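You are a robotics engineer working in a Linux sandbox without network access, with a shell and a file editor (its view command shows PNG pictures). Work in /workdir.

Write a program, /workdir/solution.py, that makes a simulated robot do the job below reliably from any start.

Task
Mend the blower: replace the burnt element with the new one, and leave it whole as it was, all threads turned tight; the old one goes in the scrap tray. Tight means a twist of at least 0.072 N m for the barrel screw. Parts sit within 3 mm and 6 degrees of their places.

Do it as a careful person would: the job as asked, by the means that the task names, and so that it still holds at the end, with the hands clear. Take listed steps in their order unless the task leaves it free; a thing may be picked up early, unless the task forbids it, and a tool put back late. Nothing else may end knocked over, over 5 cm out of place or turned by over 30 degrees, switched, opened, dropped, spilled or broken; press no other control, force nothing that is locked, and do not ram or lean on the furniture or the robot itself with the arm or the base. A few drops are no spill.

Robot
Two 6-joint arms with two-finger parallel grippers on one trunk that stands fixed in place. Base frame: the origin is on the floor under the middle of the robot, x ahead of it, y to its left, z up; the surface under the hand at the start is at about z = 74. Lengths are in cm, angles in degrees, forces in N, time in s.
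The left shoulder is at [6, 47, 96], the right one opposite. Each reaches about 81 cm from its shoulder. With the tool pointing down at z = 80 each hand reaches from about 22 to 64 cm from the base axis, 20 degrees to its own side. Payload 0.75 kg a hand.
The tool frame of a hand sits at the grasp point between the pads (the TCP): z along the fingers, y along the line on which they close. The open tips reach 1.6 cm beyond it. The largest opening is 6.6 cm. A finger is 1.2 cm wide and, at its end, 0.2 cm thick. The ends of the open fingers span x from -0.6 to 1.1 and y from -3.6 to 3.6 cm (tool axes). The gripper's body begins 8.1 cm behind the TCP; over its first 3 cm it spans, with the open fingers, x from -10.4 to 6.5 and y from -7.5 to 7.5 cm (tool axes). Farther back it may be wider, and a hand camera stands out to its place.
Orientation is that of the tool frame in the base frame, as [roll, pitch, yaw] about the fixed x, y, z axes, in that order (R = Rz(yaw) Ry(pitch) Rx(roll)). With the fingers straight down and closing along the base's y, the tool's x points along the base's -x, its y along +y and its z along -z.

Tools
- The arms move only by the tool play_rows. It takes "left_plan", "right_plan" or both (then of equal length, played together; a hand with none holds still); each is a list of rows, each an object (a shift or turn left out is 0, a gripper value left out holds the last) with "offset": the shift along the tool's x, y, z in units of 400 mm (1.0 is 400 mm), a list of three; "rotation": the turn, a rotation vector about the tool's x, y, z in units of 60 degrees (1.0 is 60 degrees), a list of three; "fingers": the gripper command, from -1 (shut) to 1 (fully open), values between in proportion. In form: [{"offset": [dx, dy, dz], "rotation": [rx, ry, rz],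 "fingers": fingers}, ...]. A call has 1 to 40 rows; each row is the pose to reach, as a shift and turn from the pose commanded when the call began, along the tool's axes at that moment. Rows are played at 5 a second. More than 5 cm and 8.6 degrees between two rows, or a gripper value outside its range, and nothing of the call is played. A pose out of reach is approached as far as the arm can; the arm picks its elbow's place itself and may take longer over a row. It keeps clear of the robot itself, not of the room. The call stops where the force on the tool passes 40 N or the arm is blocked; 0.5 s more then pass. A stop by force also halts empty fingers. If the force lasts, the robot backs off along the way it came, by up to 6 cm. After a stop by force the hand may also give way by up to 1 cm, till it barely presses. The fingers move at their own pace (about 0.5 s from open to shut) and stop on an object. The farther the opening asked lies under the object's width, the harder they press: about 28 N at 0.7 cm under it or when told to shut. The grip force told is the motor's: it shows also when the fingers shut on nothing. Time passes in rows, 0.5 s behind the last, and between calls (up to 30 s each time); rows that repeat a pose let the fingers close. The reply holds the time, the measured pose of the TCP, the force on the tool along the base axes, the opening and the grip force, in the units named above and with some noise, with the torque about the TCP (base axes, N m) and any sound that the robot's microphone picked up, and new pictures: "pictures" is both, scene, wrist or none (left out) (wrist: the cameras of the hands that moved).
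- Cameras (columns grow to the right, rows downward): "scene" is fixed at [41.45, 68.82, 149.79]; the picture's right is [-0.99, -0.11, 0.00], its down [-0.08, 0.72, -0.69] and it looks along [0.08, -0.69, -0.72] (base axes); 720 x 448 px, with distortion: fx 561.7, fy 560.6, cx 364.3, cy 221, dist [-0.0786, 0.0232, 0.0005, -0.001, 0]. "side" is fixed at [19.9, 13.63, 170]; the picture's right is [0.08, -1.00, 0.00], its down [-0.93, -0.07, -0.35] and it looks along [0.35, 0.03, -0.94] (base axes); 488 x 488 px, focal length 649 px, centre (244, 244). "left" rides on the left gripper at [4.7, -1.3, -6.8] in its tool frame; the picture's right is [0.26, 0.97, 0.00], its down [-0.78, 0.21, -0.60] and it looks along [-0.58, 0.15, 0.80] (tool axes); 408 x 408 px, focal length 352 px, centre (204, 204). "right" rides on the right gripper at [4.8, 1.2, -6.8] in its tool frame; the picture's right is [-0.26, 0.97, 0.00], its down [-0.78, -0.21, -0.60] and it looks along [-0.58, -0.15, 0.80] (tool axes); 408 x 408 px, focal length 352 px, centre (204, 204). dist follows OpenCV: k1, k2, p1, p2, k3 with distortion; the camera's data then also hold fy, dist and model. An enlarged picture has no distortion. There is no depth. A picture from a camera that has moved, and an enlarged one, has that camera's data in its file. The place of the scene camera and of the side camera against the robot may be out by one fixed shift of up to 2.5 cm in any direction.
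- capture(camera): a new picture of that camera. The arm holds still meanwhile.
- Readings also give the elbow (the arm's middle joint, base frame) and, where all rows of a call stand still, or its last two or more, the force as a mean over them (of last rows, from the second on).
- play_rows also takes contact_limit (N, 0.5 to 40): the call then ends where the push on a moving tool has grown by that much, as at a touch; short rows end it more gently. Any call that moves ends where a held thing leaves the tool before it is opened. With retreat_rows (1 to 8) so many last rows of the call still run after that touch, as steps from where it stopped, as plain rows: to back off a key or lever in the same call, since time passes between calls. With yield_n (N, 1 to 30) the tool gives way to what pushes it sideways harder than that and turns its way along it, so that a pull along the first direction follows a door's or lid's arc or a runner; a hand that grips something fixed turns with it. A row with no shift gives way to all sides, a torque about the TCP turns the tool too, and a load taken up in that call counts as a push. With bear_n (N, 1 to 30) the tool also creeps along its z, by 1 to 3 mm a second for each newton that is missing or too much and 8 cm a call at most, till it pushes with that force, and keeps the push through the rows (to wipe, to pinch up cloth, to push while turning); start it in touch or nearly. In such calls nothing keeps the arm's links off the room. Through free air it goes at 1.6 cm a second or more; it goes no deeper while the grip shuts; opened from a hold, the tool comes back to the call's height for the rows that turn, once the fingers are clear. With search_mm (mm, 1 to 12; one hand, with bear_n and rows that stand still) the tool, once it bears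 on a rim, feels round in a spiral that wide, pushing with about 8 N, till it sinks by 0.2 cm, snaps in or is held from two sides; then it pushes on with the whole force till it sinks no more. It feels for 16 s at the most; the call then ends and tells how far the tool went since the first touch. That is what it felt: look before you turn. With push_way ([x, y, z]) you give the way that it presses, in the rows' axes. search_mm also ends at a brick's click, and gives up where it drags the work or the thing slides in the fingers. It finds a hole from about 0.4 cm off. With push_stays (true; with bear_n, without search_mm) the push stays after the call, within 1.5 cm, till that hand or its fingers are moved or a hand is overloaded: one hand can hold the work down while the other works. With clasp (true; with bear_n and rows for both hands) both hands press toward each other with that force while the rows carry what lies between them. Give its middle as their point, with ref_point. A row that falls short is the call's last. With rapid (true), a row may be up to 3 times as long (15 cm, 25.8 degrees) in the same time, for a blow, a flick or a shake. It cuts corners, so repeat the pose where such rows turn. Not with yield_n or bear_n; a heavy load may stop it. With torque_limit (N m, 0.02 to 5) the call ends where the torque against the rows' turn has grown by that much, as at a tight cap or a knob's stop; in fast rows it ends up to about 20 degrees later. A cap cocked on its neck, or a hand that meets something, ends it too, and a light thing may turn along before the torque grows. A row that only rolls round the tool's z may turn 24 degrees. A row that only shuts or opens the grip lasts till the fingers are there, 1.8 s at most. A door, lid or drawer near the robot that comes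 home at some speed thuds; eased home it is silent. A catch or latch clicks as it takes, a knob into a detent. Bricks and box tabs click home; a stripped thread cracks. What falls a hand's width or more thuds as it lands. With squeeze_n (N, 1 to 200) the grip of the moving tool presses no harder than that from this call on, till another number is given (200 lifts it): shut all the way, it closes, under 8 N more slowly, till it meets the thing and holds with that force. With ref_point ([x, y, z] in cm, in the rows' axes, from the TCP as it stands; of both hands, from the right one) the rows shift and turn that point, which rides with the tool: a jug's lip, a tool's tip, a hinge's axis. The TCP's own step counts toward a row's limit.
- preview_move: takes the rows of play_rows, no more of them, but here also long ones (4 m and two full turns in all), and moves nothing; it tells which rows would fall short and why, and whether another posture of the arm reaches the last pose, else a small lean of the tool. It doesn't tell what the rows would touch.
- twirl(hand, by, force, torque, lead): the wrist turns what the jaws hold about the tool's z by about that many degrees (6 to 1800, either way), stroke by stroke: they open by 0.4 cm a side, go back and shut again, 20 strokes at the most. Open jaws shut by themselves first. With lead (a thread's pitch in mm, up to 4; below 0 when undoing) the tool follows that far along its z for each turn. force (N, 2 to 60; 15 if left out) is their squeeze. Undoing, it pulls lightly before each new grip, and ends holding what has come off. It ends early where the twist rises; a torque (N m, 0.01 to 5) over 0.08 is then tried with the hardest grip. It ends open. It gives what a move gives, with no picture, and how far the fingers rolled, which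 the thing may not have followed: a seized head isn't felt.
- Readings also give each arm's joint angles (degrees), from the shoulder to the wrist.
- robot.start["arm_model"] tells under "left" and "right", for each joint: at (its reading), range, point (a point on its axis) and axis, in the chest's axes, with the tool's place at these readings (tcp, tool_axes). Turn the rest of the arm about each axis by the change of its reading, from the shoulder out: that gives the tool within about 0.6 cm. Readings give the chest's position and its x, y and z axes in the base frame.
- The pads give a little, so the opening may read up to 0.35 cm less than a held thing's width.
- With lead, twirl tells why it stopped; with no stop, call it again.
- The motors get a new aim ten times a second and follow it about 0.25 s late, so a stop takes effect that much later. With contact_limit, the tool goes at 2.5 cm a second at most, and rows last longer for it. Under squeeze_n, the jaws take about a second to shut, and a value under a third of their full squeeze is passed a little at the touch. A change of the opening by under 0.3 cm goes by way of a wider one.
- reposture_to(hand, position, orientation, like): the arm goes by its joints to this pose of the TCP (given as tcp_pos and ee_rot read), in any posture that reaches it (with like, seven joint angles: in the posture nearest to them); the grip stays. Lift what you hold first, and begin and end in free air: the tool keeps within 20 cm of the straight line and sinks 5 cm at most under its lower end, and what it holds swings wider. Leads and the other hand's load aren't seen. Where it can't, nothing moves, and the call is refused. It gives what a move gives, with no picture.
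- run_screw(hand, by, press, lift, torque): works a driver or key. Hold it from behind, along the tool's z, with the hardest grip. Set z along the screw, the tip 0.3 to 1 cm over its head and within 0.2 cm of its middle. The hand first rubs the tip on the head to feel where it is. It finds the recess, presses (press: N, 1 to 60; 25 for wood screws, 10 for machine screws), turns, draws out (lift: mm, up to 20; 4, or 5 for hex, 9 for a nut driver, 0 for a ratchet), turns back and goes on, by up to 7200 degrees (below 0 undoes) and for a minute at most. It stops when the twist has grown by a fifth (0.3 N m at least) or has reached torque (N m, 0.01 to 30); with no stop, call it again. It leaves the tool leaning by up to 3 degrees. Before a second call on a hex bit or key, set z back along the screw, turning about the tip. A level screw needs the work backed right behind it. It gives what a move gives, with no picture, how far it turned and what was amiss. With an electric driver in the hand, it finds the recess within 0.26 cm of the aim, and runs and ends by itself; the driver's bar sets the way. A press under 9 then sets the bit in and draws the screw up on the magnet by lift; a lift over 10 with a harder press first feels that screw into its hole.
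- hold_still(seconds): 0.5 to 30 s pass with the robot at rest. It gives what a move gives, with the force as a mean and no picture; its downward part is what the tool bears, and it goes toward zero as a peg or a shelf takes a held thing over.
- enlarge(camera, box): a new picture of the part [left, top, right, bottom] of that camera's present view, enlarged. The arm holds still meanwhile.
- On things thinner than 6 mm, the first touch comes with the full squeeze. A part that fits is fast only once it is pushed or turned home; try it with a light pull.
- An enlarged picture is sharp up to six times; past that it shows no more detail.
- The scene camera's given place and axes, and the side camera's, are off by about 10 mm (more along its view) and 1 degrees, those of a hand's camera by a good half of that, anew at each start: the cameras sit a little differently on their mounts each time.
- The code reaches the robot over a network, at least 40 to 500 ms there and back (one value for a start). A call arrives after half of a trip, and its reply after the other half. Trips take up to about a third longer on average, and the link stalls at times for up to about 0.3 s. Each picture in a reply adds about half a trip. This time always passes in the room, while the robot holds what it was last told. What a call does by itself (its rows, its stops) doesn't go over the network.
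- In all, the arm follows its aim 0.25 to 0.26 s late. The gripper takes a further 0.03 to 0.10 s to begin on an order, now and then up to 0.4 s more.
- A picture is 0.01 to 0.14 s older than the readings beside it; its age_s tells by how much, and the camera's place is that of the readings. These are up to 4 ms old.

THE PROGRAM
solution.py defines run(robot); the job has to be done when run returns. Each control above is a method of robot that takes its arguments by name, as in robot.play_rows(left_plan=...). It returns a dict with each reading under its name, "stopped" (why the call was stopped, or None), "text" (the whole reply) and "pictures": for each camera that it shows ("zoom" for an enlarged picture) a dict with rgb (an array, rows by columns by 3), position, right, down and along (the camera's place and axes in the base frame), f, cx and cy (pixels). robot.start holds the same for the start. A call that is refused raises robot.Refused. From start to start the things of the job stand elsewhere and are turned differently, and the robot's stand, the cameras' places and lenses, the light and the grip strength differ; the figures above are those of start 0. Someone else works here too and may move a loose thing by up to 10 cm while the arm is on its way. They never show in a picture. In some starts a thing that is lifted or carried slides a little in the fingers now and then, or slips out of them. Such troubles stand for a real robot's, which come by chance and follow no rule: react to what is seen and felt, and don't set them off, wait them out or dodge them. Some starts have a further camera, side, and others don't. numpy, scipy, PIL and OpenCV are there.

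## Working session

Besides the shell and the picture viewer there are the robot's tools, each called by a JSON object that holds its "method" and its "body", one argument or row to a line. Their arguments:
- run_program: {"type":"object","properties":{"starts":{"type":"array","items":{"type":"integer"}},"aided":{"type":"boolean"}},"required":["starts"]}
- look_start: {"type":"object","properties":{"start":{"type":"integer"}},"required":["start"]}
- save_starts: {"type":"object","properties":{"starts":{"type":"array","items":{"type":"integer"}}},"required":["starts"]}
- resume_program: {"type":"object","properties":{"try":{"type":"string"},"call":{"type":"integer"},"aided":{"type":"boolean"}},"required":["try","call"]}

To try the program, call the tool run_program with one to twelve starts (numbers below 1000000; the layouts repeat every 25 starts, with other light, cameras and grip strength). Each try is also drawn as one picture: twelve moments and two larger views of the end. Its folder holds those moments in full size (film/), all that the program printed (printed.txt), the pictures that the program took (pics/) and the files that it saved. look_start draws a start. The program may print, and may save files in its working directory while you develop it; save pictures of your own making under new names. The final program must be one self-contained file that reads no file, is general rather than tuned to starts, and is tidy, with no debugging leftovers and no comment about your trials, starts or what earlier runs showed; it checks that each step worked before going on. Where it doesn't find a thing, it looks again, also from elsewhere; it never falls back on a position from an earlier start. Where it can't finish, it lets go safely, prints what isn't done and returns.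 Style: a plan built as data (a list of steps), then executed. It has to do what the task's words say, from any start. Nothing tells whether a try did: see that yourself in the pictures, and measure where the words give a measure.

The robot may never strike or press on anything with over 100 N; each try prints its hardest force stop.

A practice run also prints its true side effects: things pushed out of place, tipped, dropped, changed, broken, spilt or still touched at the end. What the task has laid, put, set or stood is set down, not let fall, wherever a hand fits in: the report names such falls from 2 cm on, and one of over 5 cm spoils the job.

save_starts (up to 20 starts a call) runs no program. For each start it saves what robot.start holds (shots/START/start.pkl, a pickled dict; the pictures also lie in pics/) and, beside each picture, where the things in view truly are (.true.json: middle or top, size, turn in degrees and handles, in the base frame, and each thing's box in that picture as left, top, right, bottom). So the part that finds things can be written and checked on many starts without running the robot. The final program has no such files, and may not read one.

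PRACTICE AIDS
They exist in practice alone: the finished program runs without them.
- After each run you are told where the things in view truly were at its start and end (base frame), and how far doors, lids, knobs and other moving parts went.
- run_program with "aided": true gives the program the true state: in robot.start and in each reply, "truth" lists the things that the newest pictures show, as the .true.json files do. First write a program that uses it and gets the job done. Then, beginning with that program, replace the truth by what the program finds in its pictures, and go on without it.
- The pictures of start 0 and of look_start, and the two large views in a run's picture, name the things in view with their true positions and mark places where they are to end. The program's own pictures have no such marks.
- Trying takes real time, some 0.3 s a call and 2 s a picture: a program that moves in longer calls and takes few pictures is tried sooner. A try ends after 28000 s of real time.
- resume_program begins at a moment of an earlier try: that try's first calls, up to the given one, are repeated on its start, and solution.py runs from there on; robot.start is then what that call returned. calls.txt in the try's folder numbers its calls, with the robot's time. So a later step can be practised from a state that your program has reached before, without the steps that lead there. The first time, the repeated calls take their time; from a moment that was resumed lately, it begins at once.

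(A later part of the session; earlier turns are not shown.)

```bash
cd /workdir; ls -R runs/003_start0 | head -80; cat runs/003_start0/printed.txt | cut -c1-300; cat runs/003_start0/calls.txt;  python3 -c "
import pickle,json,glob
for i in range(15,30):
    s=pickle.load(open(f'shots/{i}/start.pkl','rb'))
    d={}
    for f in glob.glob(f'shots/{i}/pics/*.true.json'):
      for x in json.load(open(f))['things']:
        if 'centre' in x: d[x['name']]=x
    print(i,list(s['pictures']),s['left_tcp_pos'],s['right_tcp_pos'],s['chest position'],s['pictures']['scene']['position'])
    for n,x in d.items(): 
      if n in ('nozzle','new element','scrap tray') or 'size' not in x or n not in ('steel barrel','heat guard','hand blower','blower kit board'):print('    ',n,x['centre'],x.get('size'),x.get('yaw'),x.get('tilt'))
"
```

```text
runs/003_start0:
calls.txt
film
film.png
pics
printed.txt
solution.py

runs/003_start0/film:
00_0s.png
01_0s.png
02_0s.png
03_0s.png
04_0s.png
05_0s.png
06_1s.png
07_1s.png
08_1s.png
09_1s.png
10_1s.png
11_1s.png

runs/003_start0/pics:
000_left.json
000_left.png
000_right.json
000_right.png
000_scene.json
000_scene.png
000_side.json
000_side.png
001_zoom.json
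001_zoom.png
002_zoom.json
002_zoom.png
003_zoom.json
003_zoom.png
004_zoom.json
004_zoom.png
005_zoom.json
005_zoom.png
006_zoom.json
006_zoom.png
007_zoom.json
007_zoom.png
008_zoom.json
008_zoom.png
009_zoom.json
009_zoom.png
010_zoom.json
010_zoom.png
011_zoom.json
011_zoom.png
012_zoom.json
012_zoom.png
['Refused', '_answer', '_n', 'start']
1.85 times; it has an f, cx and cy of its own
{'position': array([ 35.41,  29.98, 115.6 ]), 'right': array([-0.2531,  0.9674,  0.0096]), 'down': array([0.7834, 0.1991, 0.5888]), 'along': array([ 0.5677,  0.1566, -0.8083]), 'f': 653.1, 'cx': 378.3, 'cy': 378.3, 'age_s': 0.018}
1 0.1 s enlarge
2 0.2 s enlarge
3 0.2 s enlarge
4 0.3 s enlarge
5 0.4 s enlarge
6 0.5 s enlarge
7 0.6 s enlarge
8 0.7 s enlarge
9 0.8 s enlarge
10 0.9 s enlarge
11 1.0 s enlarge
12 1.1 s enlarge
15 ['scene', 'right', 'left', 'side'] [30.28, 74.0, 108.0] [27.74, -7.89, 107.23] [-0.0, -0.0, 96.01] [-55.18 -30.69 155.49]
     new element [54.5, -0.8, 76.0] [2.3, 2.3, 6.1] 158.0 90
     nozzle [40.5, 9.0, 93.5] [3.3, 3.3, 4.4] -90.0 0
     cross screwdriver [29.0, -15.0, 76.4] [20.4, 3.4, 3.1] 90.0 0
     scrap tray [45.8, -14.5, 76.3] [12.0, 9.0, 2.8] 180.0 0
     white probe lead [54.0, 76.9, 74.3] None None None
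     red heater lead [54.0, 87.0, 74.3] None None None
16 ['scene', 'right', 'left', 'side'] [32.35, 14.2, 100.86] [26.95, -10.39, 107.18] [-0.0, -0.02, 96.0] [ 78.11 -21.01 155.16]
     new element [51.7, -4.8, 76.0] [2.3, 2.3, 6.1] 123.0 90
     nozzle [40.5, 9.0, 93.5] [3.3, 3.3, 4.4] -90.0 0
     cross screwdriver [29.0, -15.0, 76.4] [20.4, 3.4, 3.1] 90.0 0
     scrap tray [43.0, -15.6, 76.3] [12.0, 9.0, 2.8] -169.0 0
     blower leaflet [70.2, 1.5, 87.3] [42.0, 19.3, 26.5] -89.0 0
17 ['scene', 'right', 'left', 'side'] [32.28, 14.33, 105.51] [27.23, -9.56, 108.01] [-0.01, 0.01, 96.01] [ -0.87 -83.9  156.76]
     ceramic diffuser [45.5, 9.0, 90.4] [2.8, 2.8, 1.5] -90.0 0
     new element [54.3, -2.8, 76.0] [2.3, 2.3, 6.1] 64.0 90
     nozzle [45.5, 9.0, 93.5] [3.3, 3.3, 4.4] -90.0 0
     cross screwdriver [34.0, -15.0, 76.4] [20.4, 3.4, 3.1] 90.0 0
     scrap tray [51.0, -21.0, 76.3] [12.0, 9.0, 2.8] -90.0 0
18 ['scene', 'right', 'left', 'side'] [39.51, 20.94, 100.92] [34.78, -5.45, 100.74] [-0.0, -0.0, 96.0] [ 25.35 -59.91 137.53]
     new element [49.3, 2.7, 76.0] [2.3, 2.3, 6.1] 150.0 90
     nozzle [45.5, 14.0, 93.5] [3.3, 3.3, 4.4] -90.0 0
     cross screwdriver [34.0, -10.0, 76.4] [20.4, 3.4, 3.1] 90.0 0
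     scrap tray [51.0, -16.0, 76.3] [12.0, 9.0, 2.8] -90.0 0
     blower leaflet [74.6, 13.3, 87.3] [42.0, 19.3, 26.5] -88.0 0
19 ['scene', 'right', 'left', 'side'] [41.41, 33.1, 105.97] [34.44, -7.41, 100.81] [0.0, 0.01, 96.0] [-12.91  48.46 133.33]
     new element [42.5, -0.6, 76.0] [2.3, 2.3, 6.1] 177.0 90
     nozzle [40.5, 14.0, 93.5] [3.3, 3.3, 4.4] -90.0 0
     cross screwdriver [29.0, -10.0, 76.4] [20.4, 3.4, 3.1] 90.0 0
     scrap tray [46.6, -10.7, 76.3] [12.0, 9.0, 2.8] 25.0 0
     blower leaflet [70.8, 12.7, 87.3] [42.0, 19.3, 26.5] -82.0 0
20 ['scene', 'right', 'left', 'side'] [33.27, 25.35, 109.63] [28.39, -5.03, 107.32] [-0.0, -0.01, 96.02] [ 20.96 -55.21 138.16]
     new element [52.4, 1.7, 76.0] [2.3, 2.3, 6.1] 65.0 90
     nozzle [40.5, 14.0, 93.5] [3.3, 3.3, 4.4] -90.0 0
     cross screwdriver [29.0, -10.0, 76.4] [20.4, 3.4, 3.1] 90.0 0
     scrap tray [46.0, -16.0, 76.3] [12.0, 9.0, 2.8] -90.0 0
21 ['scene', 'right', 'left', 'side'] [36.07, 29.05, 103.54] [28.86, -0.17, 104.48] [-0.0, 0.01, 96.0] [ 22.57 -52.74 137.21]
     ceramic diffuser [40.5, 19.0, 90.4] [2.8, 2.8, 1.5] -90.0 0
     new element [33.7, 29.0, 76.0] [2.3, 2.3, 6.1] 153.0 90
     nozzle [40.5, 19.0, 93.5] [3.3, 3.3, 4.4] -90.0 0
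     cross screwdriver [29.0, -5.0, 76.4] [20.4, 3.4, 3.1] 90.0 0
     scrap tray [46.0, -11.0, 76.3] [12.0, 9.0, 2.8] -90.0 0
     blower leaflet [68.6, 12.4, 87.3] [42.0, 19.3, 26.5] -88.0 0
22 ['scene', 'right', 'left', 'side'] [31.3, 27.81, 113.02] [35.29, -1.11, 100.99] [0.0, -0.01, 95.99] [ 81.24  50.28 138.32]
     new element [48.8, 11.6, 76.0] [2.3, 2.3, 6.1] -151.0 90
     nozzle [40.5, 24.0, 93.5] [3.3, 3.3, 4.4] -90.0 0
     cross screwdriver [29.0, 0.0, 76.4] [20.4, 3.4, 3.1] 90.0 0
     scrap tray [46.0, -6.0, 76.3] [12.0, 9.0, 2.8] -90.0 0
     blower leaflet [68.5, 13.8, 87.3] [42.0, 19.3, 26.5] -87.0 0
23 ['scene', 'right', 'left', 'side'] [28.41, 75.7, 108.93] [33.37, -11.28, 100.92] [-0.01, -0.0, 95.99] [  7.13  85.96 164.35]
     new element [44.4, -4.0, 76.0] [2.3, 2.3, 6.1] 21.0 90
     nozzle [40.5, 14.0, 93.5] [3.3, 3.3, 4.4] -90.0 0
     cross screwdriver [29.0, -10.0, 76.4] [20.4, 3.4, 3.1] 90.0 0
     scrap tray [46.0, -16.0, 76.3] [12.0, 9.0, 2.8] -90.0 0
     blower leaflet [67.2, 7.6, 87.3] [42.0, 19.3, 26.5] -90.0 0
     red heater lead [54.0, 72.0, 74.3] None None None
     white probe lead [54.0, 81.9, 74.3] None None None
24 ['scene', 'right', 'left', 'side'] [28.41, 21.04, 112.56] [27.65, -8.23, 106.04] [0.02, -0.01, 96.01] [ 75.16  58.83 134.73]
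     new element [44.2, 0.1, 76.0] [2.3, 2.3, 6.1] -179.0 90
     nozzle [40.5, 14.0, 93.5] [3.3, 3.3, 4.4] -90.0 0
     cross screwdriver [29.0, -10.0, 76.4] [20.4, 3.4, 3.1] 90.0 0
     scrap tray [46.0, -16.0, 76.3] [12.0, 9.0, 2.8] -90.0 0
25 ['scene', 'right', 'left', 'side'] [35.33, 38.64, 113.68] [35.0, -3.98, 100.73] [0.0, 0.01, 95.99] [ 86.51  81.14 178.15]
     new element [54.9, 2.4, 76.1] [2.3, 2.3, 6.1] -71.0 90
     nozzle [45.5, 24.0, 93.5] [3.3, 3.3, 4.4] -90.0 0
     cross screwdriver [34.0, 0.0, 76.4] [20.4, 3.4, 3.1] 90.0 0
     scrap tray [51.0, -6.0, 76.3] [12.0, 9.0, 2.8] -90.0 0
26 ['scene', 'right', 'left', 'side'] [28.72, 20.72, 111.74] [28.73, -2.41, 104.25] [-0.0, 0.0, 95.98] [ 29.37 -45.24 150.73]
     ceramic diffuser [50.5, 19.0, 90.4] [2.8, 2.8, 1.5] -90.0 0
     new element [45.4, 9.4, 76.0] [2.3, 2.3, 6.1] 97.0 90
     nozzle [50.5, 19.0, 93.5] [3.3, 3.3, 4.4] -90.0 0
     cross screwdriver [39.0, -5.0, 76.4] [20.4, 3.4, 3.1] 90.0 0
     scrap tray [56.0, -11.0, 76.3] [12.0, 9.0, 2.8] -90.0 0
27 ['scene', 'right', 'left', 'side'] [29.05, 20.19, 112.9] [34.16, -8.67, 100.8] [-0.0, 0.0, 96.01] [ 31.79  71.08 135.7 ]
     new element [58.3, 8.6, 76.0] [2.3, 2.3, 6.1] -179.0 90
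     nozzle [50.5, 19.0, 93.5] [3.3, 3.3, 4.4] -90.0 0
     cross screwdriver [39.0, -5.0, 76.4] [20.4, 3.4, 3.1] 90.0 0
     scrap tray [58.4, -4.3, 76.3] [12.0, 9.0, 2.8] 7.0 0
28 ['scene', 'right', 'left', 'side'] [39.91, 38.39, 110.74] [28.78, -0.17, 100.78] [-0.0, 0.0, 96.02] [ 21.53 -42.83 139.85]
     new element [44.6, 29.0, 76.0] [2.3, 2.3, 6.1] 48.0 90
     nozzle [45.5, 19.0, 93.5] [3.3, 3.3, 4.4] -90.0 0
     cross screwdriver [34.0, -5.0, 76.4] [20.4, 3.4, 3.1] 90.0 0
     scrap tray [51.5, -6.7, 76.3] [12.0, 9.0, 2.8] 111.0 0
29 ['scene', 'right', 'left', 'side'] [29.94, 18.86, 109.82] [33.52, -10.84, 100.86] [0.01, -0.0, 95.99] [-18.22 -28.54 184.69]
     new element [43.0, -1.7, 76.0] [2.3, 2.3, 6.1] 32.0 90
     nozzle [40.5, 14.0, 93.5] [3.3, 3.3, 4.4] -90.0 0
     cross screwdriver [29.0, -10.0, 76.4] [20.4, 3.4, 3.1] 90.0 0
     scrap tray [44.7, -11.0, 76.3] [12.0, 9.0, 2.8] 3.0 0
```

View /workdir/runs/003_start0/pics/001_zoom.png

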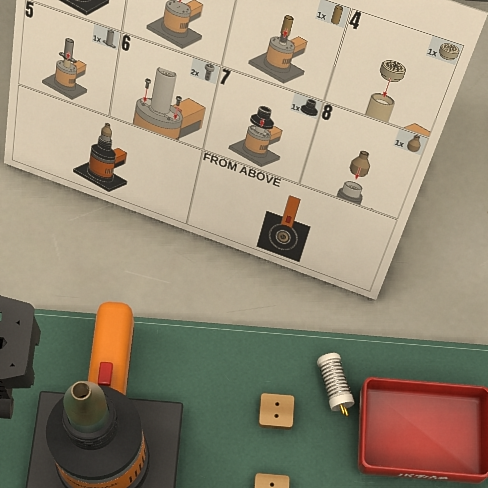

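View /workdir/runs/003_start0/pics/004_zoom.png

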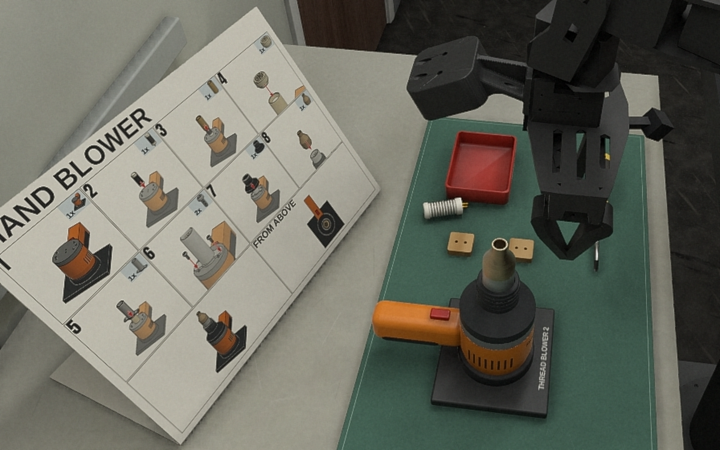

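View /workdir/runs/003_start0/pics/009_zoom.png

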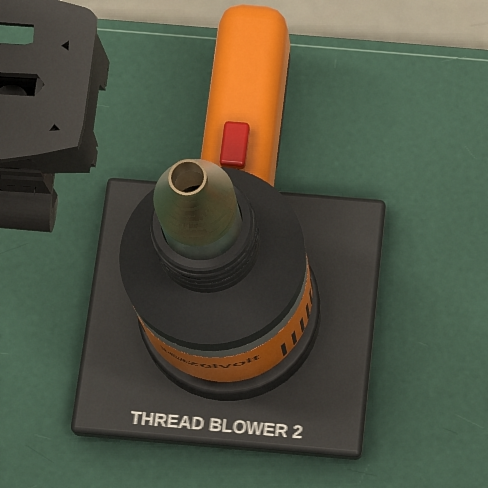

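View /workdir/runs/003_start0/pics/010_zoom.png

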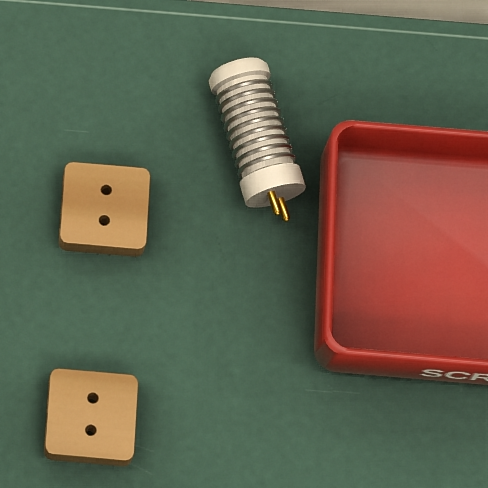

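```bash
cd /workdir; python3 -c "
from PIL import Image
ims=[Image.open(f'shots/{i}/pics/000_side.png').resize((325,325)) for i in range(25)]
W=Image.new('RGB',(325*5,325*5))
for i,m in enumerate(ims): W.paste(m,(325*(i%5),325*(i//5)))
W.save('pics/sides.png')
ims=[Image.open(f'shots/{i}/pics/000_scene.png') for i in range(25)]
print([m.size for m in ims])
W=Image.new('RGB',(400*5,250*5))
for i,m in enumerate(ims): W.paste(m.resize((400,250)),(400*(i%5),250*(i//5)))
W.save('pics/scenes.png')
"
```

```text
[(720, 448), (720, 448), (720, 448), (720, 448), (720, 448), (720, 448), (720, 448), (720, 448), (720, 448), (720, 448), (720, 448), (720, 448), (720, 448), (720, 448), (720, 448), (720, 448), (720, 448), (720, 448), (720, 448), (720, 448), (720, 448), (720, 448), (720, 448), (720, 448), (720, 448)]
```

View /workdir/pics/sides.png

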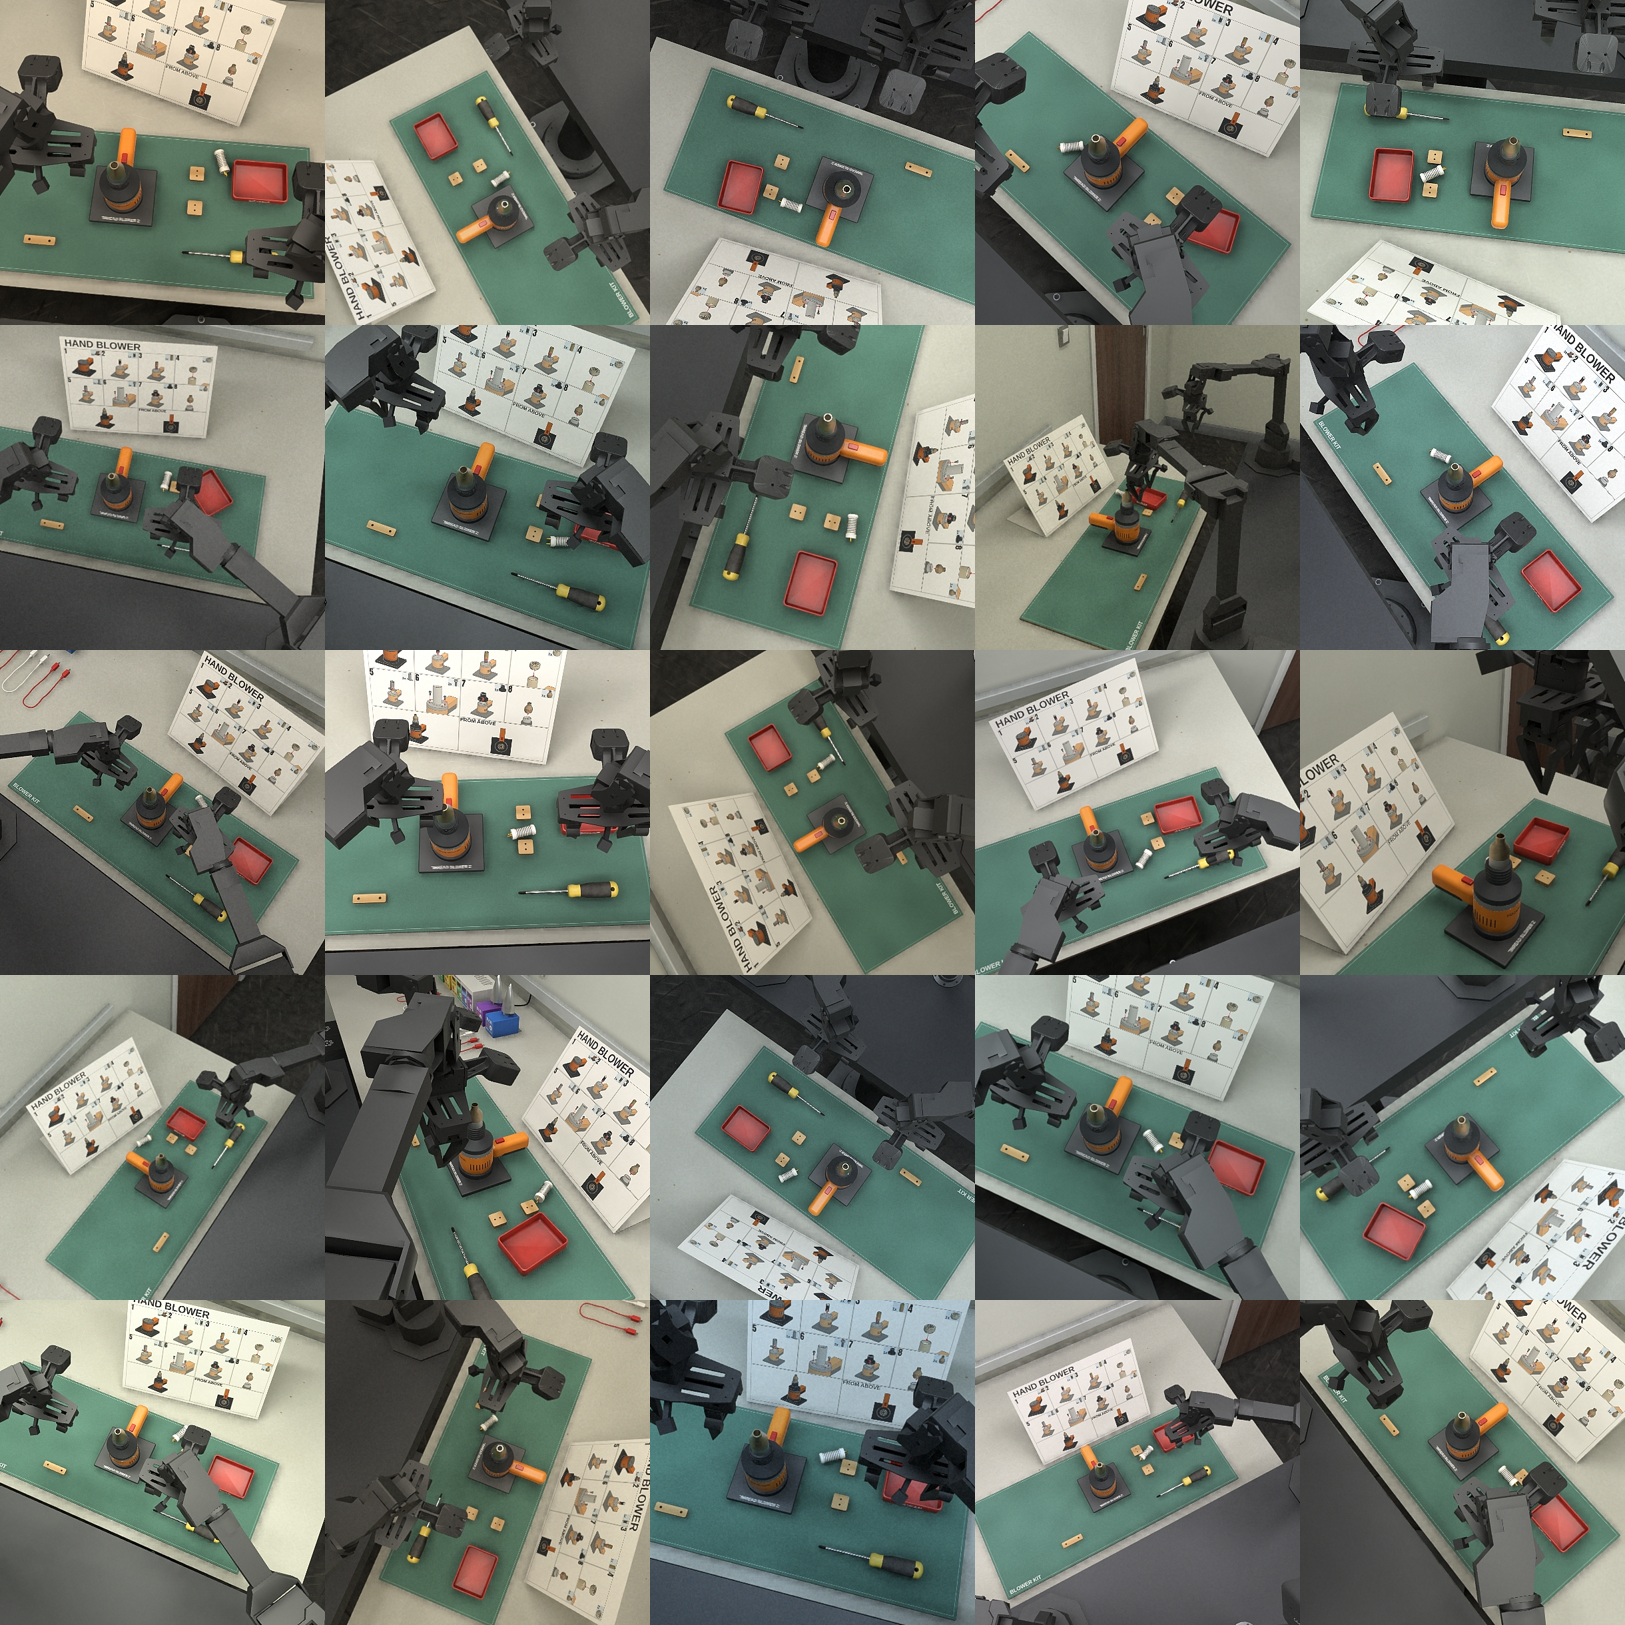

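View /workdir/pics/scenes.png

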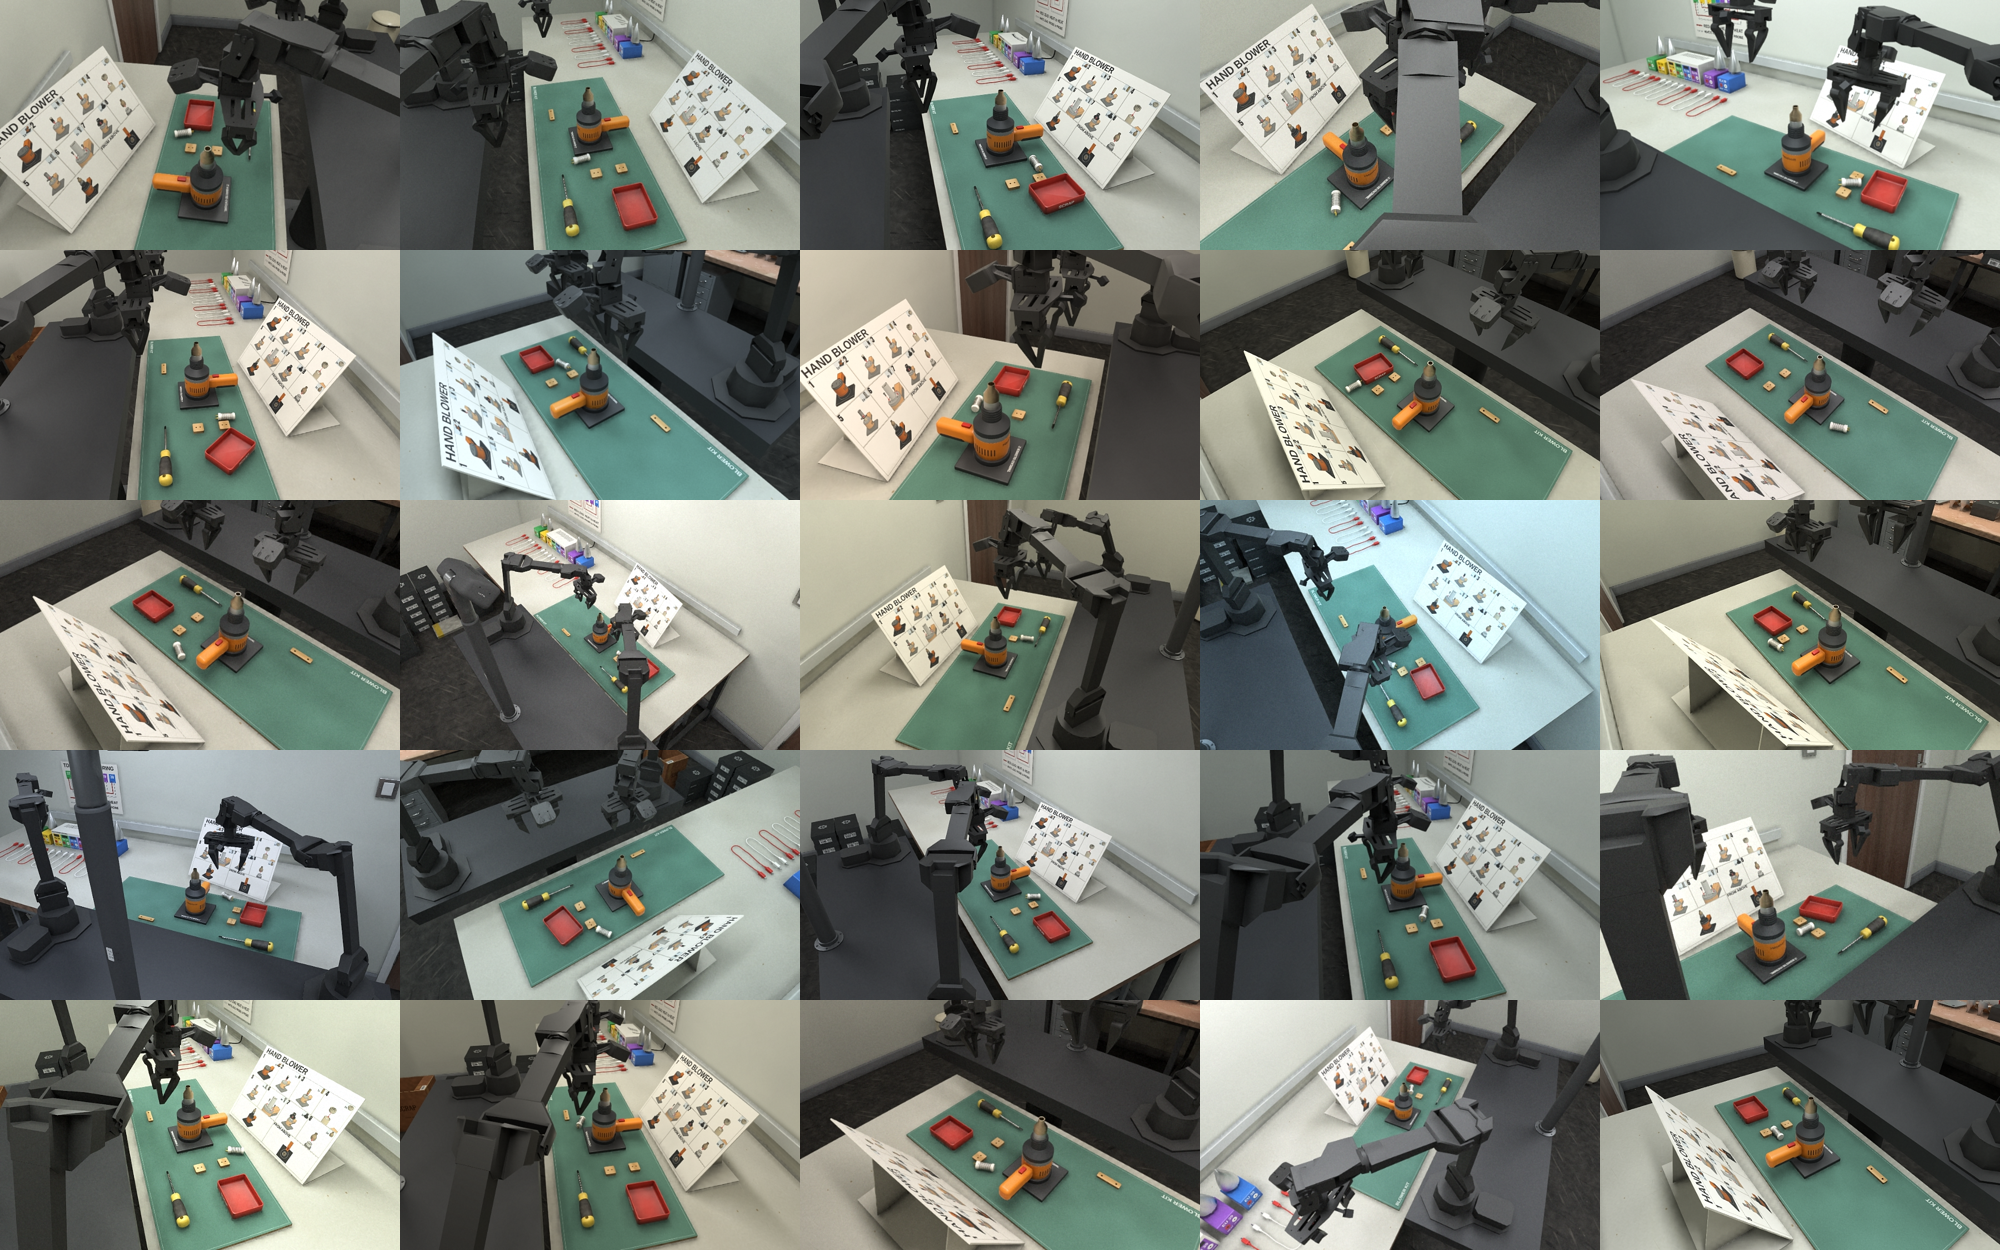

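```bash
cd /workdir; cat > solution.py <<'E'
import numpy as np, cv2
def run(robot):
    ims=[]
    for (x,y) in [(215,15),(270,25),(330,38),(390,52),(200,65),(255,80),(312,98),(370,115),(215,118),(315,160)]:
        r=robot.enlarge(camera='side',box=[x-8,max(0,y-35),x+72,max(0,y-35)+80])
        ims.append(r['pictures']['zoom']['rgb'])
    print([i.shape for i in ims])
    ims=[cv2.resize(i,(488,488)) for i in ims]
    cv2.imwrite('card_a.png',np.vstack([np.hstack(ims[:4]),np.hstack(ims[4:8])])[...,::-1])
    cv2.imwrite('card_b.png',np.hstack(ims[8:])[...,::-1])
E
```

```text
(no output)
```

{"method": "run_program", "body": {
  "starts": [6],
  "aided": true
}}

```text
start 6: the program ran to its end; ended at 2 s after 10 calls; force stops 0; side effects: none; picture: runs/004_start6/film.png
truly, at the start (base frame, cm): steel barrel middle [40.5, 19.0, 88.1], turned -90.0 degrees; heat guard middle [40.5, 19.0, 87.3], turned -90.0 degrees; new element middle [39.2, -2.9, 76.0], turned 19.0 degrees; nozzle middle [40.5, 19.0, 93.5], turned -90.0 degrees; scrap tray top [46.0, -11.0, 75.3], turned -90.0 degrees; cross screwdriver middle [29.0, -5.0, 76.4], turned 90.0 degrees; hand blower middle [44.2, 19.0, 79.8], turned -90.0 degrees; scrap tray middle [46.0, -11.0, 76.3], turned -90.0 degrees; blower kit board middle [39.0, 19.0, 74.9], turned -90.0 degrees; blower leaflet middle [71.0, 16.7, 87.3], turned -97.0 degrees
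truly, at the end (base frame, cm): steel barrel middle [40.5, 19.0, 88.1], turned -90.0 degrees; heat guard middle [40.5, 19.0, 87.3], turned -90.0 degrees; new element middle [39.2, -2.9, 76.0], turned 19.0 degrees; nozzle middle [40.5, 19.0, 93.5], turned -90.0 degrees; scrap tray top [46.0, -11.0, 75.3], turned -90.0 degrees; cross screwdriver middle [29.0, -5.0, 76.4], turned 90.0 degrees; hand blower middle [44.2, 19.0, 79.8], turned -90.0 degrees; scrap tray middle [46.0, -11.0, 76.3], turned -90.0 degrees; blower kit board middle [39.0, 19.0, 74.9], turned -90.0 degrees; blower leaflet middle [71.0, 16.7, 87.3], turned -97.0 degrees
[(488, 488, 3), (488, 488, 3), (488, 488, 3), (488, 488, 3), (488, 488, 3), (488, 488, 3), (488, 488, 3), (488, 488, 3), (488, 488, 3), (488, 488, 3)]
```

View /workdir/runs/004_start6/card_a.png

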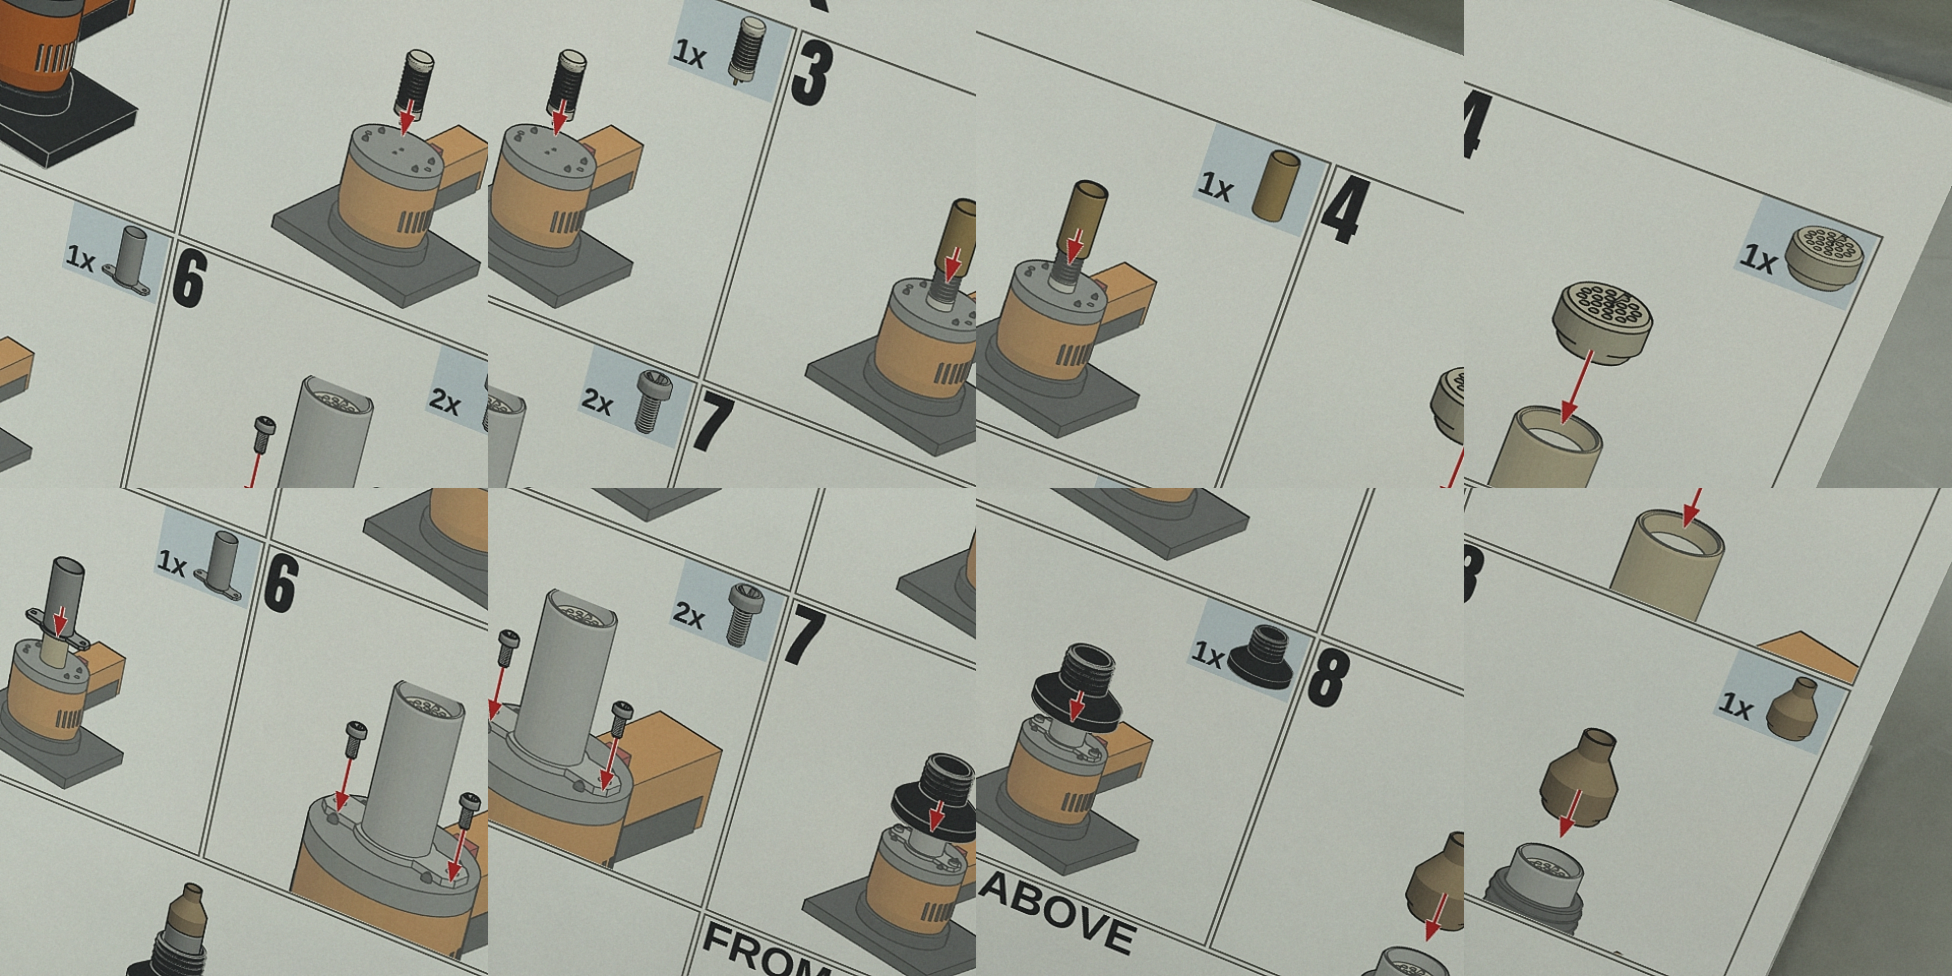

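View /workdir/runs/004_start6/card_b.png

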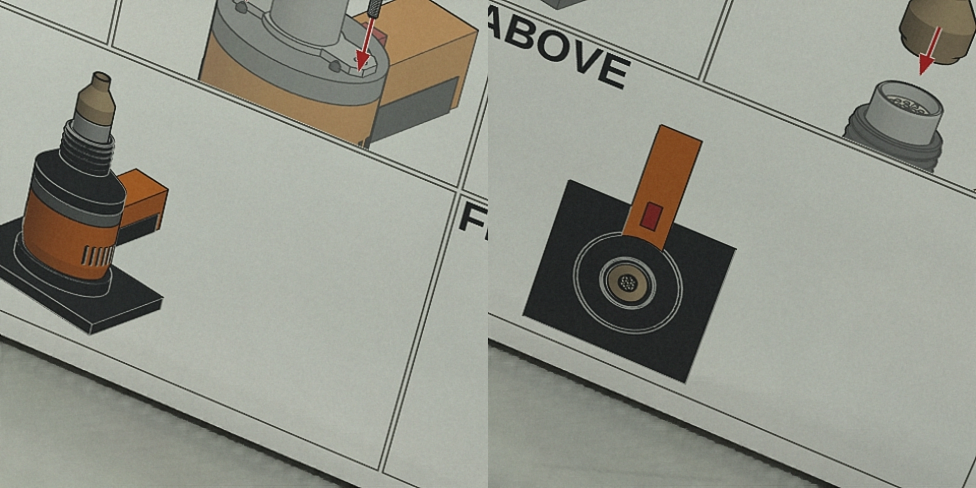

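```bash
mkdir -p /workdir/dev; cd /workdir; cat > dev/lib0.py <<'E'
import numpy as np, cv2, time, pickle
from scipy.spatial.transform import Rotation as Rot
np.set_printoptions(precision=2,suppress=True,linewidth=200)
def Rm(e): return Rot.from_euler('xyz',e,degrees=True).as_matrix()
def rv(R): return Rot.from_matrix(R).as_rotvec(degrees=True)
def Rv(v): return Rot.from_rotvec(v,degrees=True).as_matrix()
def down(yaw=0): return Rv([0,0,yaw])@np.diag([-1.,1,-1])
class Bot:
    def __init__(s,robot):
        s.r=robot; s.last=robot.start; s.log=[]; s.n=0
        s.cmd={h:s.pose(h) for h in ('left','right')}
    def pose(s,h): return np.array(s.last[h+'_tcp_pos'],float),Rm(s.last[h+'_ee_rot'])
    def call(s,name,**kw):
        t=time.time()
        r=getattr(s.r,name)(**kw); s.n+=1
        if 'left_tcp_pos' in r: s.last=r
        s.dt=time.time()-t
        return r
    def show(s,h,tag=''):
        r=s.last
        print(s.n,tag,'t',r['time'],h,r[h+'_tcp_pos'],r[h+'_ee_rot'],'F',r[h+'_wrist_force'],'M',r[h+'_moment'],'gap',r[h+'_finger_gap'],r[h+'_grasp_force'],'stop',r['stopped'],'real %.1f'%s.dt)
    def move(s,h,p=None,R=None,step=3.,astep=7.,hold=0,fingers=None,**kw):
        p0,R0=s.cmd[h]
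        p=p0 if p is None else np.array(p,float); R=R0 if R is None else R
        d=R0.T@(p-p0); w=rv(R0.T@R)
        n=int(max(1,np.ceil(np.linalg.norm(d)/step),np.ceil(np.linalg.norm(w)/astep)))
        if n+hold>40:
            s.move(h,(p+p0)/2,R0@Rv(w/2),step,astep,0,fingers); return s.move(h,p,R,step,astep,hold,fingers,**kw)
        rows=[dict(offset=list(map(float,d*min(1,i/n)/40)),rotation=list(map(float,w*min(1,i/n)/60))) for i in range(1,n+1+hold)]
        if fingers is not None:
            for r in rows: r['fingers']=fingers
        r=s.call('play_rows',**{h+'_plan':rows},**kw)
        s.cmd[h]=(p,R)
        return r
    def goto(s,h,p,R,it=3,**kw):
        p=np.array(p,float)
        s.move(h,p,R,**kw)
        for i in range(it):
            q,Q=s.pose(h); c,C=s.cmd[h]
            s.move(h,c+p-q,R@Q.T@C)
    def truth(s,r=None):
        r=r or s.last
        for t in r.get('truth',[]): print('   ',t)
E
cat > solution.py <<'E'
import sys,os; sys.path.insert(0,'/workdir/dev')
from lib0 import *
def run(robot):
    print(os.getcwd())
    b=Bot(robot)
    print(type(robot.start['truth']), str(robot.start['truth'])[:500])
    h='left'
    r=b.move(h,[42,24,108],down(0),pictures='wrist'); b.show(h); print(r['text']); print(r.keys())
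    for p in ([42,24,104],[43,24,104],[43.2,24,104],[43.4,24,104],[43.6,24,104],[43.4,24,104],[43.2,24,104],[43,24,104],[43,24.2,104],[43,24.4,104],[43,24.6,104],[43,24.4,104],[43,24.2,104],[43,24,104],[43,24,104.2],[43,24,104.4],[43,24,104.6],[43,24,104.4],[43,24,104.2],[43,24,104],[43,24,103.8]):
        b.move(h,p,down(0)); b.show(h,str(p))
    r=b.call('hold_still',seconds=2); b.show(h,'hold')
    r=b.call('capture',camera='left'); print(r.keys(),b.dt)
    b.move(h,fingers=-1,hold=3,pictures='wrist'); b.show(h)
    b.move(h,fingers=0,hold=3,pictures='wrist'); b.show(h)
    b.move(h,fingers=1,hold=3,pictures='wrist'); b.show(h)
    for p in ([45.5,24,100],):
        b.move(h,p,down(0));b.show(h,str(p))
        for i in range(6):
            q,Q=b.pose(h); c,C=b.cmd[h]
            b.move(h,c+p-q,down(0)@Q.T@C);b.show(h,'corr')
    r=b.call('capture',camera='left'); print(r.keys(),b.dt)
    r=b.call('enlarge',camera='left',box=[100,50,300,250]); print(r.keys(),b.dt,r['text'])
    r=b.call('capture',camera='scene'); print(r.keys(),b.dt)
E
```

```text
(no output)
```

{"method": "run_program", "body": {
  "starts": [0],
  "aided": true
}}

```text
start 0: the program ran to its end; ended at 32 s after 37 calls; force stops 0; side effects: none; picture: runs/005_start0/film.png
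truly, at the start (base frame, cm): steel barrel middle [45.5, 24.0, 88.1], turned -90.0 degrees; heat guard middle [45.5, 24.0, 87.3], turned -90.0 degrees; new element middle [54.9, 2.4, 76.1], turned -71.0 degrees; nozzle middle [45.5, 24.0, 93.5], turned -90.0 degrees; scrap tray top [51.0, -6.0, 75.3], turned -90.0 degrees; cross screwdriver middle [34.0, 0.0, 76.4], turned 90.0 degrees; hand blower middle [49.2, 24.0, 79.8], turned -90.0 degrees; blower kit board middle [44.0, 24.0, 74.9], turned -90.0 degrees; scrap tray middle [51.0, -6.0, 76.3], turned -90.0 degrees
truly, at the end (base frame, cm): steel barrel middle [45.5, 24.0, 88.1], turned -90.0 degrees; heat guard middle [45.5, 24.0, 87.3], turned -90.0 degrees; new element middle [54.9, 2.4, 76.1], turned -71.0 degrees; nozzle middle [45.5, 24.0, 93.5], turned -90.0 degrees; scrap tray top [51.0, -6.0, 75.3], turned -90.0 degrees; hand blower middle [49.2, 24.0, 79.8], turned -90.0 degrees; blower kit board middle [44.0, 24.0, 74.9], turned -90.0 degrees; cross screwdriver middle [34.0, 0.0, 76.4], turned 90.0 degrees; scrap tray middle [51.0, -6.0, 76.3], turned -90.0 degrees; blower leaflet middle [80.6, 15.7, 87.3], turned -108.0 degrees
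6 0.1 stop None real 0.4
19 [43, 24, 104.4] t 15.3 left [43.06, 24.09, 104.16] [179.6, -0.4, -180.0] F [-4.4, 3.3, -4.7] M [-0.09, -0.05, -0.02] gap 6.6 0.1 stop None real 0.4
20 [43, 24, 104.2] t 16.1 left [43.08, 24.07, 104.17] [179.7, -0.3, 180.0] F [-0.6, 0.7, 0.1] M [0.12, 0.27, -0.04] gap 6.6 0.2 stop None real 0.4
21 [43, 24, 104] t 16.8 left [43.12, 23.98, 104.07] [179.8, -0.1, -180.0] F [5.9, -3.4, 4.3] M [0.12, 0.26, -0.04] gap 6.6 0.1 stop None real 0.7
22 [43, 24, 103.8] t 17.6 left [43.17, 23.96, 103.87] [179.9, 0.1, 180.0] F [5.4, -3.0, 3.5] M [0.13, 0.25, -0.01] gap 6.6 0.0 stop None real 0.4
23 hold t 20.1 left [43.16, 23.97, 103.83] [179.9, 0.0, 180.0] F [3.8, -2.2, 2.1] M [0.11, 0.23, -0.02] gap 6.6 0.1 stop None real 1.1
dict_keys(['stopped', 'text', 'taken', 'truth', 'pictures']) 0.4364054203033447
25  t 22.0 left [43.15, 23.97, 103.66] [179.8, 0.0, -179.9] F [7.1, -5.2, 3.8] M [0.22, 0.2, 0.0] gap 0.0 21.8 stop None real 1.2
26  t 24.4 left [43.18, 24.0, 103.66] [179.7, 0.1, -179.9] F [-1.7, 1.7, -0.2] M [-0.14, -0.11, -0.03] gap 3.3 0.0 stop None real 1.6
27  t 26.0 left [43.19, 23.97, 103.65] [179.8, 0.1, -179.9] F [5.1, -1.7, 2.9] M [0.2, 0.17, -0.04] gap 6.6 0.1 stop None real 1.0
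28 [45.5, 24, 100] t 27.0 left [45.49, 24.03, 100.5] [179.9, 0.4, 180.0] F [0.4, -1.1, 3.9] M [0.22, 0.2, -0.03] gap 6.6 0.0 stop None real 0.5
29 corr t 27.8 left [45.53, 23.89, 100.04] [-180.0, 0.0, 180.0] F [0.1, -1.7, 3.8] M [0.19, 0.23, 0.02] gap 6.6 0.1 stop None real 0.7
30 corr t 28.6 left [45.5, 23.96, 99.9] [-180.0, -0.1, 180.0] F [2.6, -2.3, 3.9] M [0.2, 0.2, 0.01] gap 6.6 0.0 stop None real 0.4
31 corr t 29.3 left [45.49, 23.96, 99.88] [180.0, -0.2, 180.0] F [3.0, -1.4, 4.1] M [0.23, 0.2, 0.0] gap 6.6 0.0 stop None real 0.5
32 corr t 30.1 left [45.49, 24.02, 99.85] [179.9, -0.2, 180.0] F [1.9, -1.4, 1.5] M [0.06, -0.03, 0.0] gap 6.6 0.0 stop None real 0.4
33 corr t 30.8 left [45.53, 24.03, 99.68] [180.0, -0.2, 180.0] F [1.3, -0.8, 0.5] M [0.09, -0.01, 0.02] gap 6.6 0.0 stop None real 0.4
34 corr t 31.6 left [45.43, 24.11, 99.7] [179.9, -0.4, 180.0] F [-0.3, 0.9, -3.2] M [-0.07, -0.18, -0.01] gap 6.6 0.0 stop None real 0.4
dict_keys(['stopped', 'text', 'taken', 'truth', 'pictures']) 0.3960270881652832
dict_keys(['stopped', 'text', '2.04 times; it has an f, cx and cy of its own', 'truth', 'pictures']) 0.35023021697998047 2.04 times; it has an f, cx and cy of its own
dict_keys(['stopped', 'text', 'taken', 'truth', 'pictures']) 0.6417474746704102
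```

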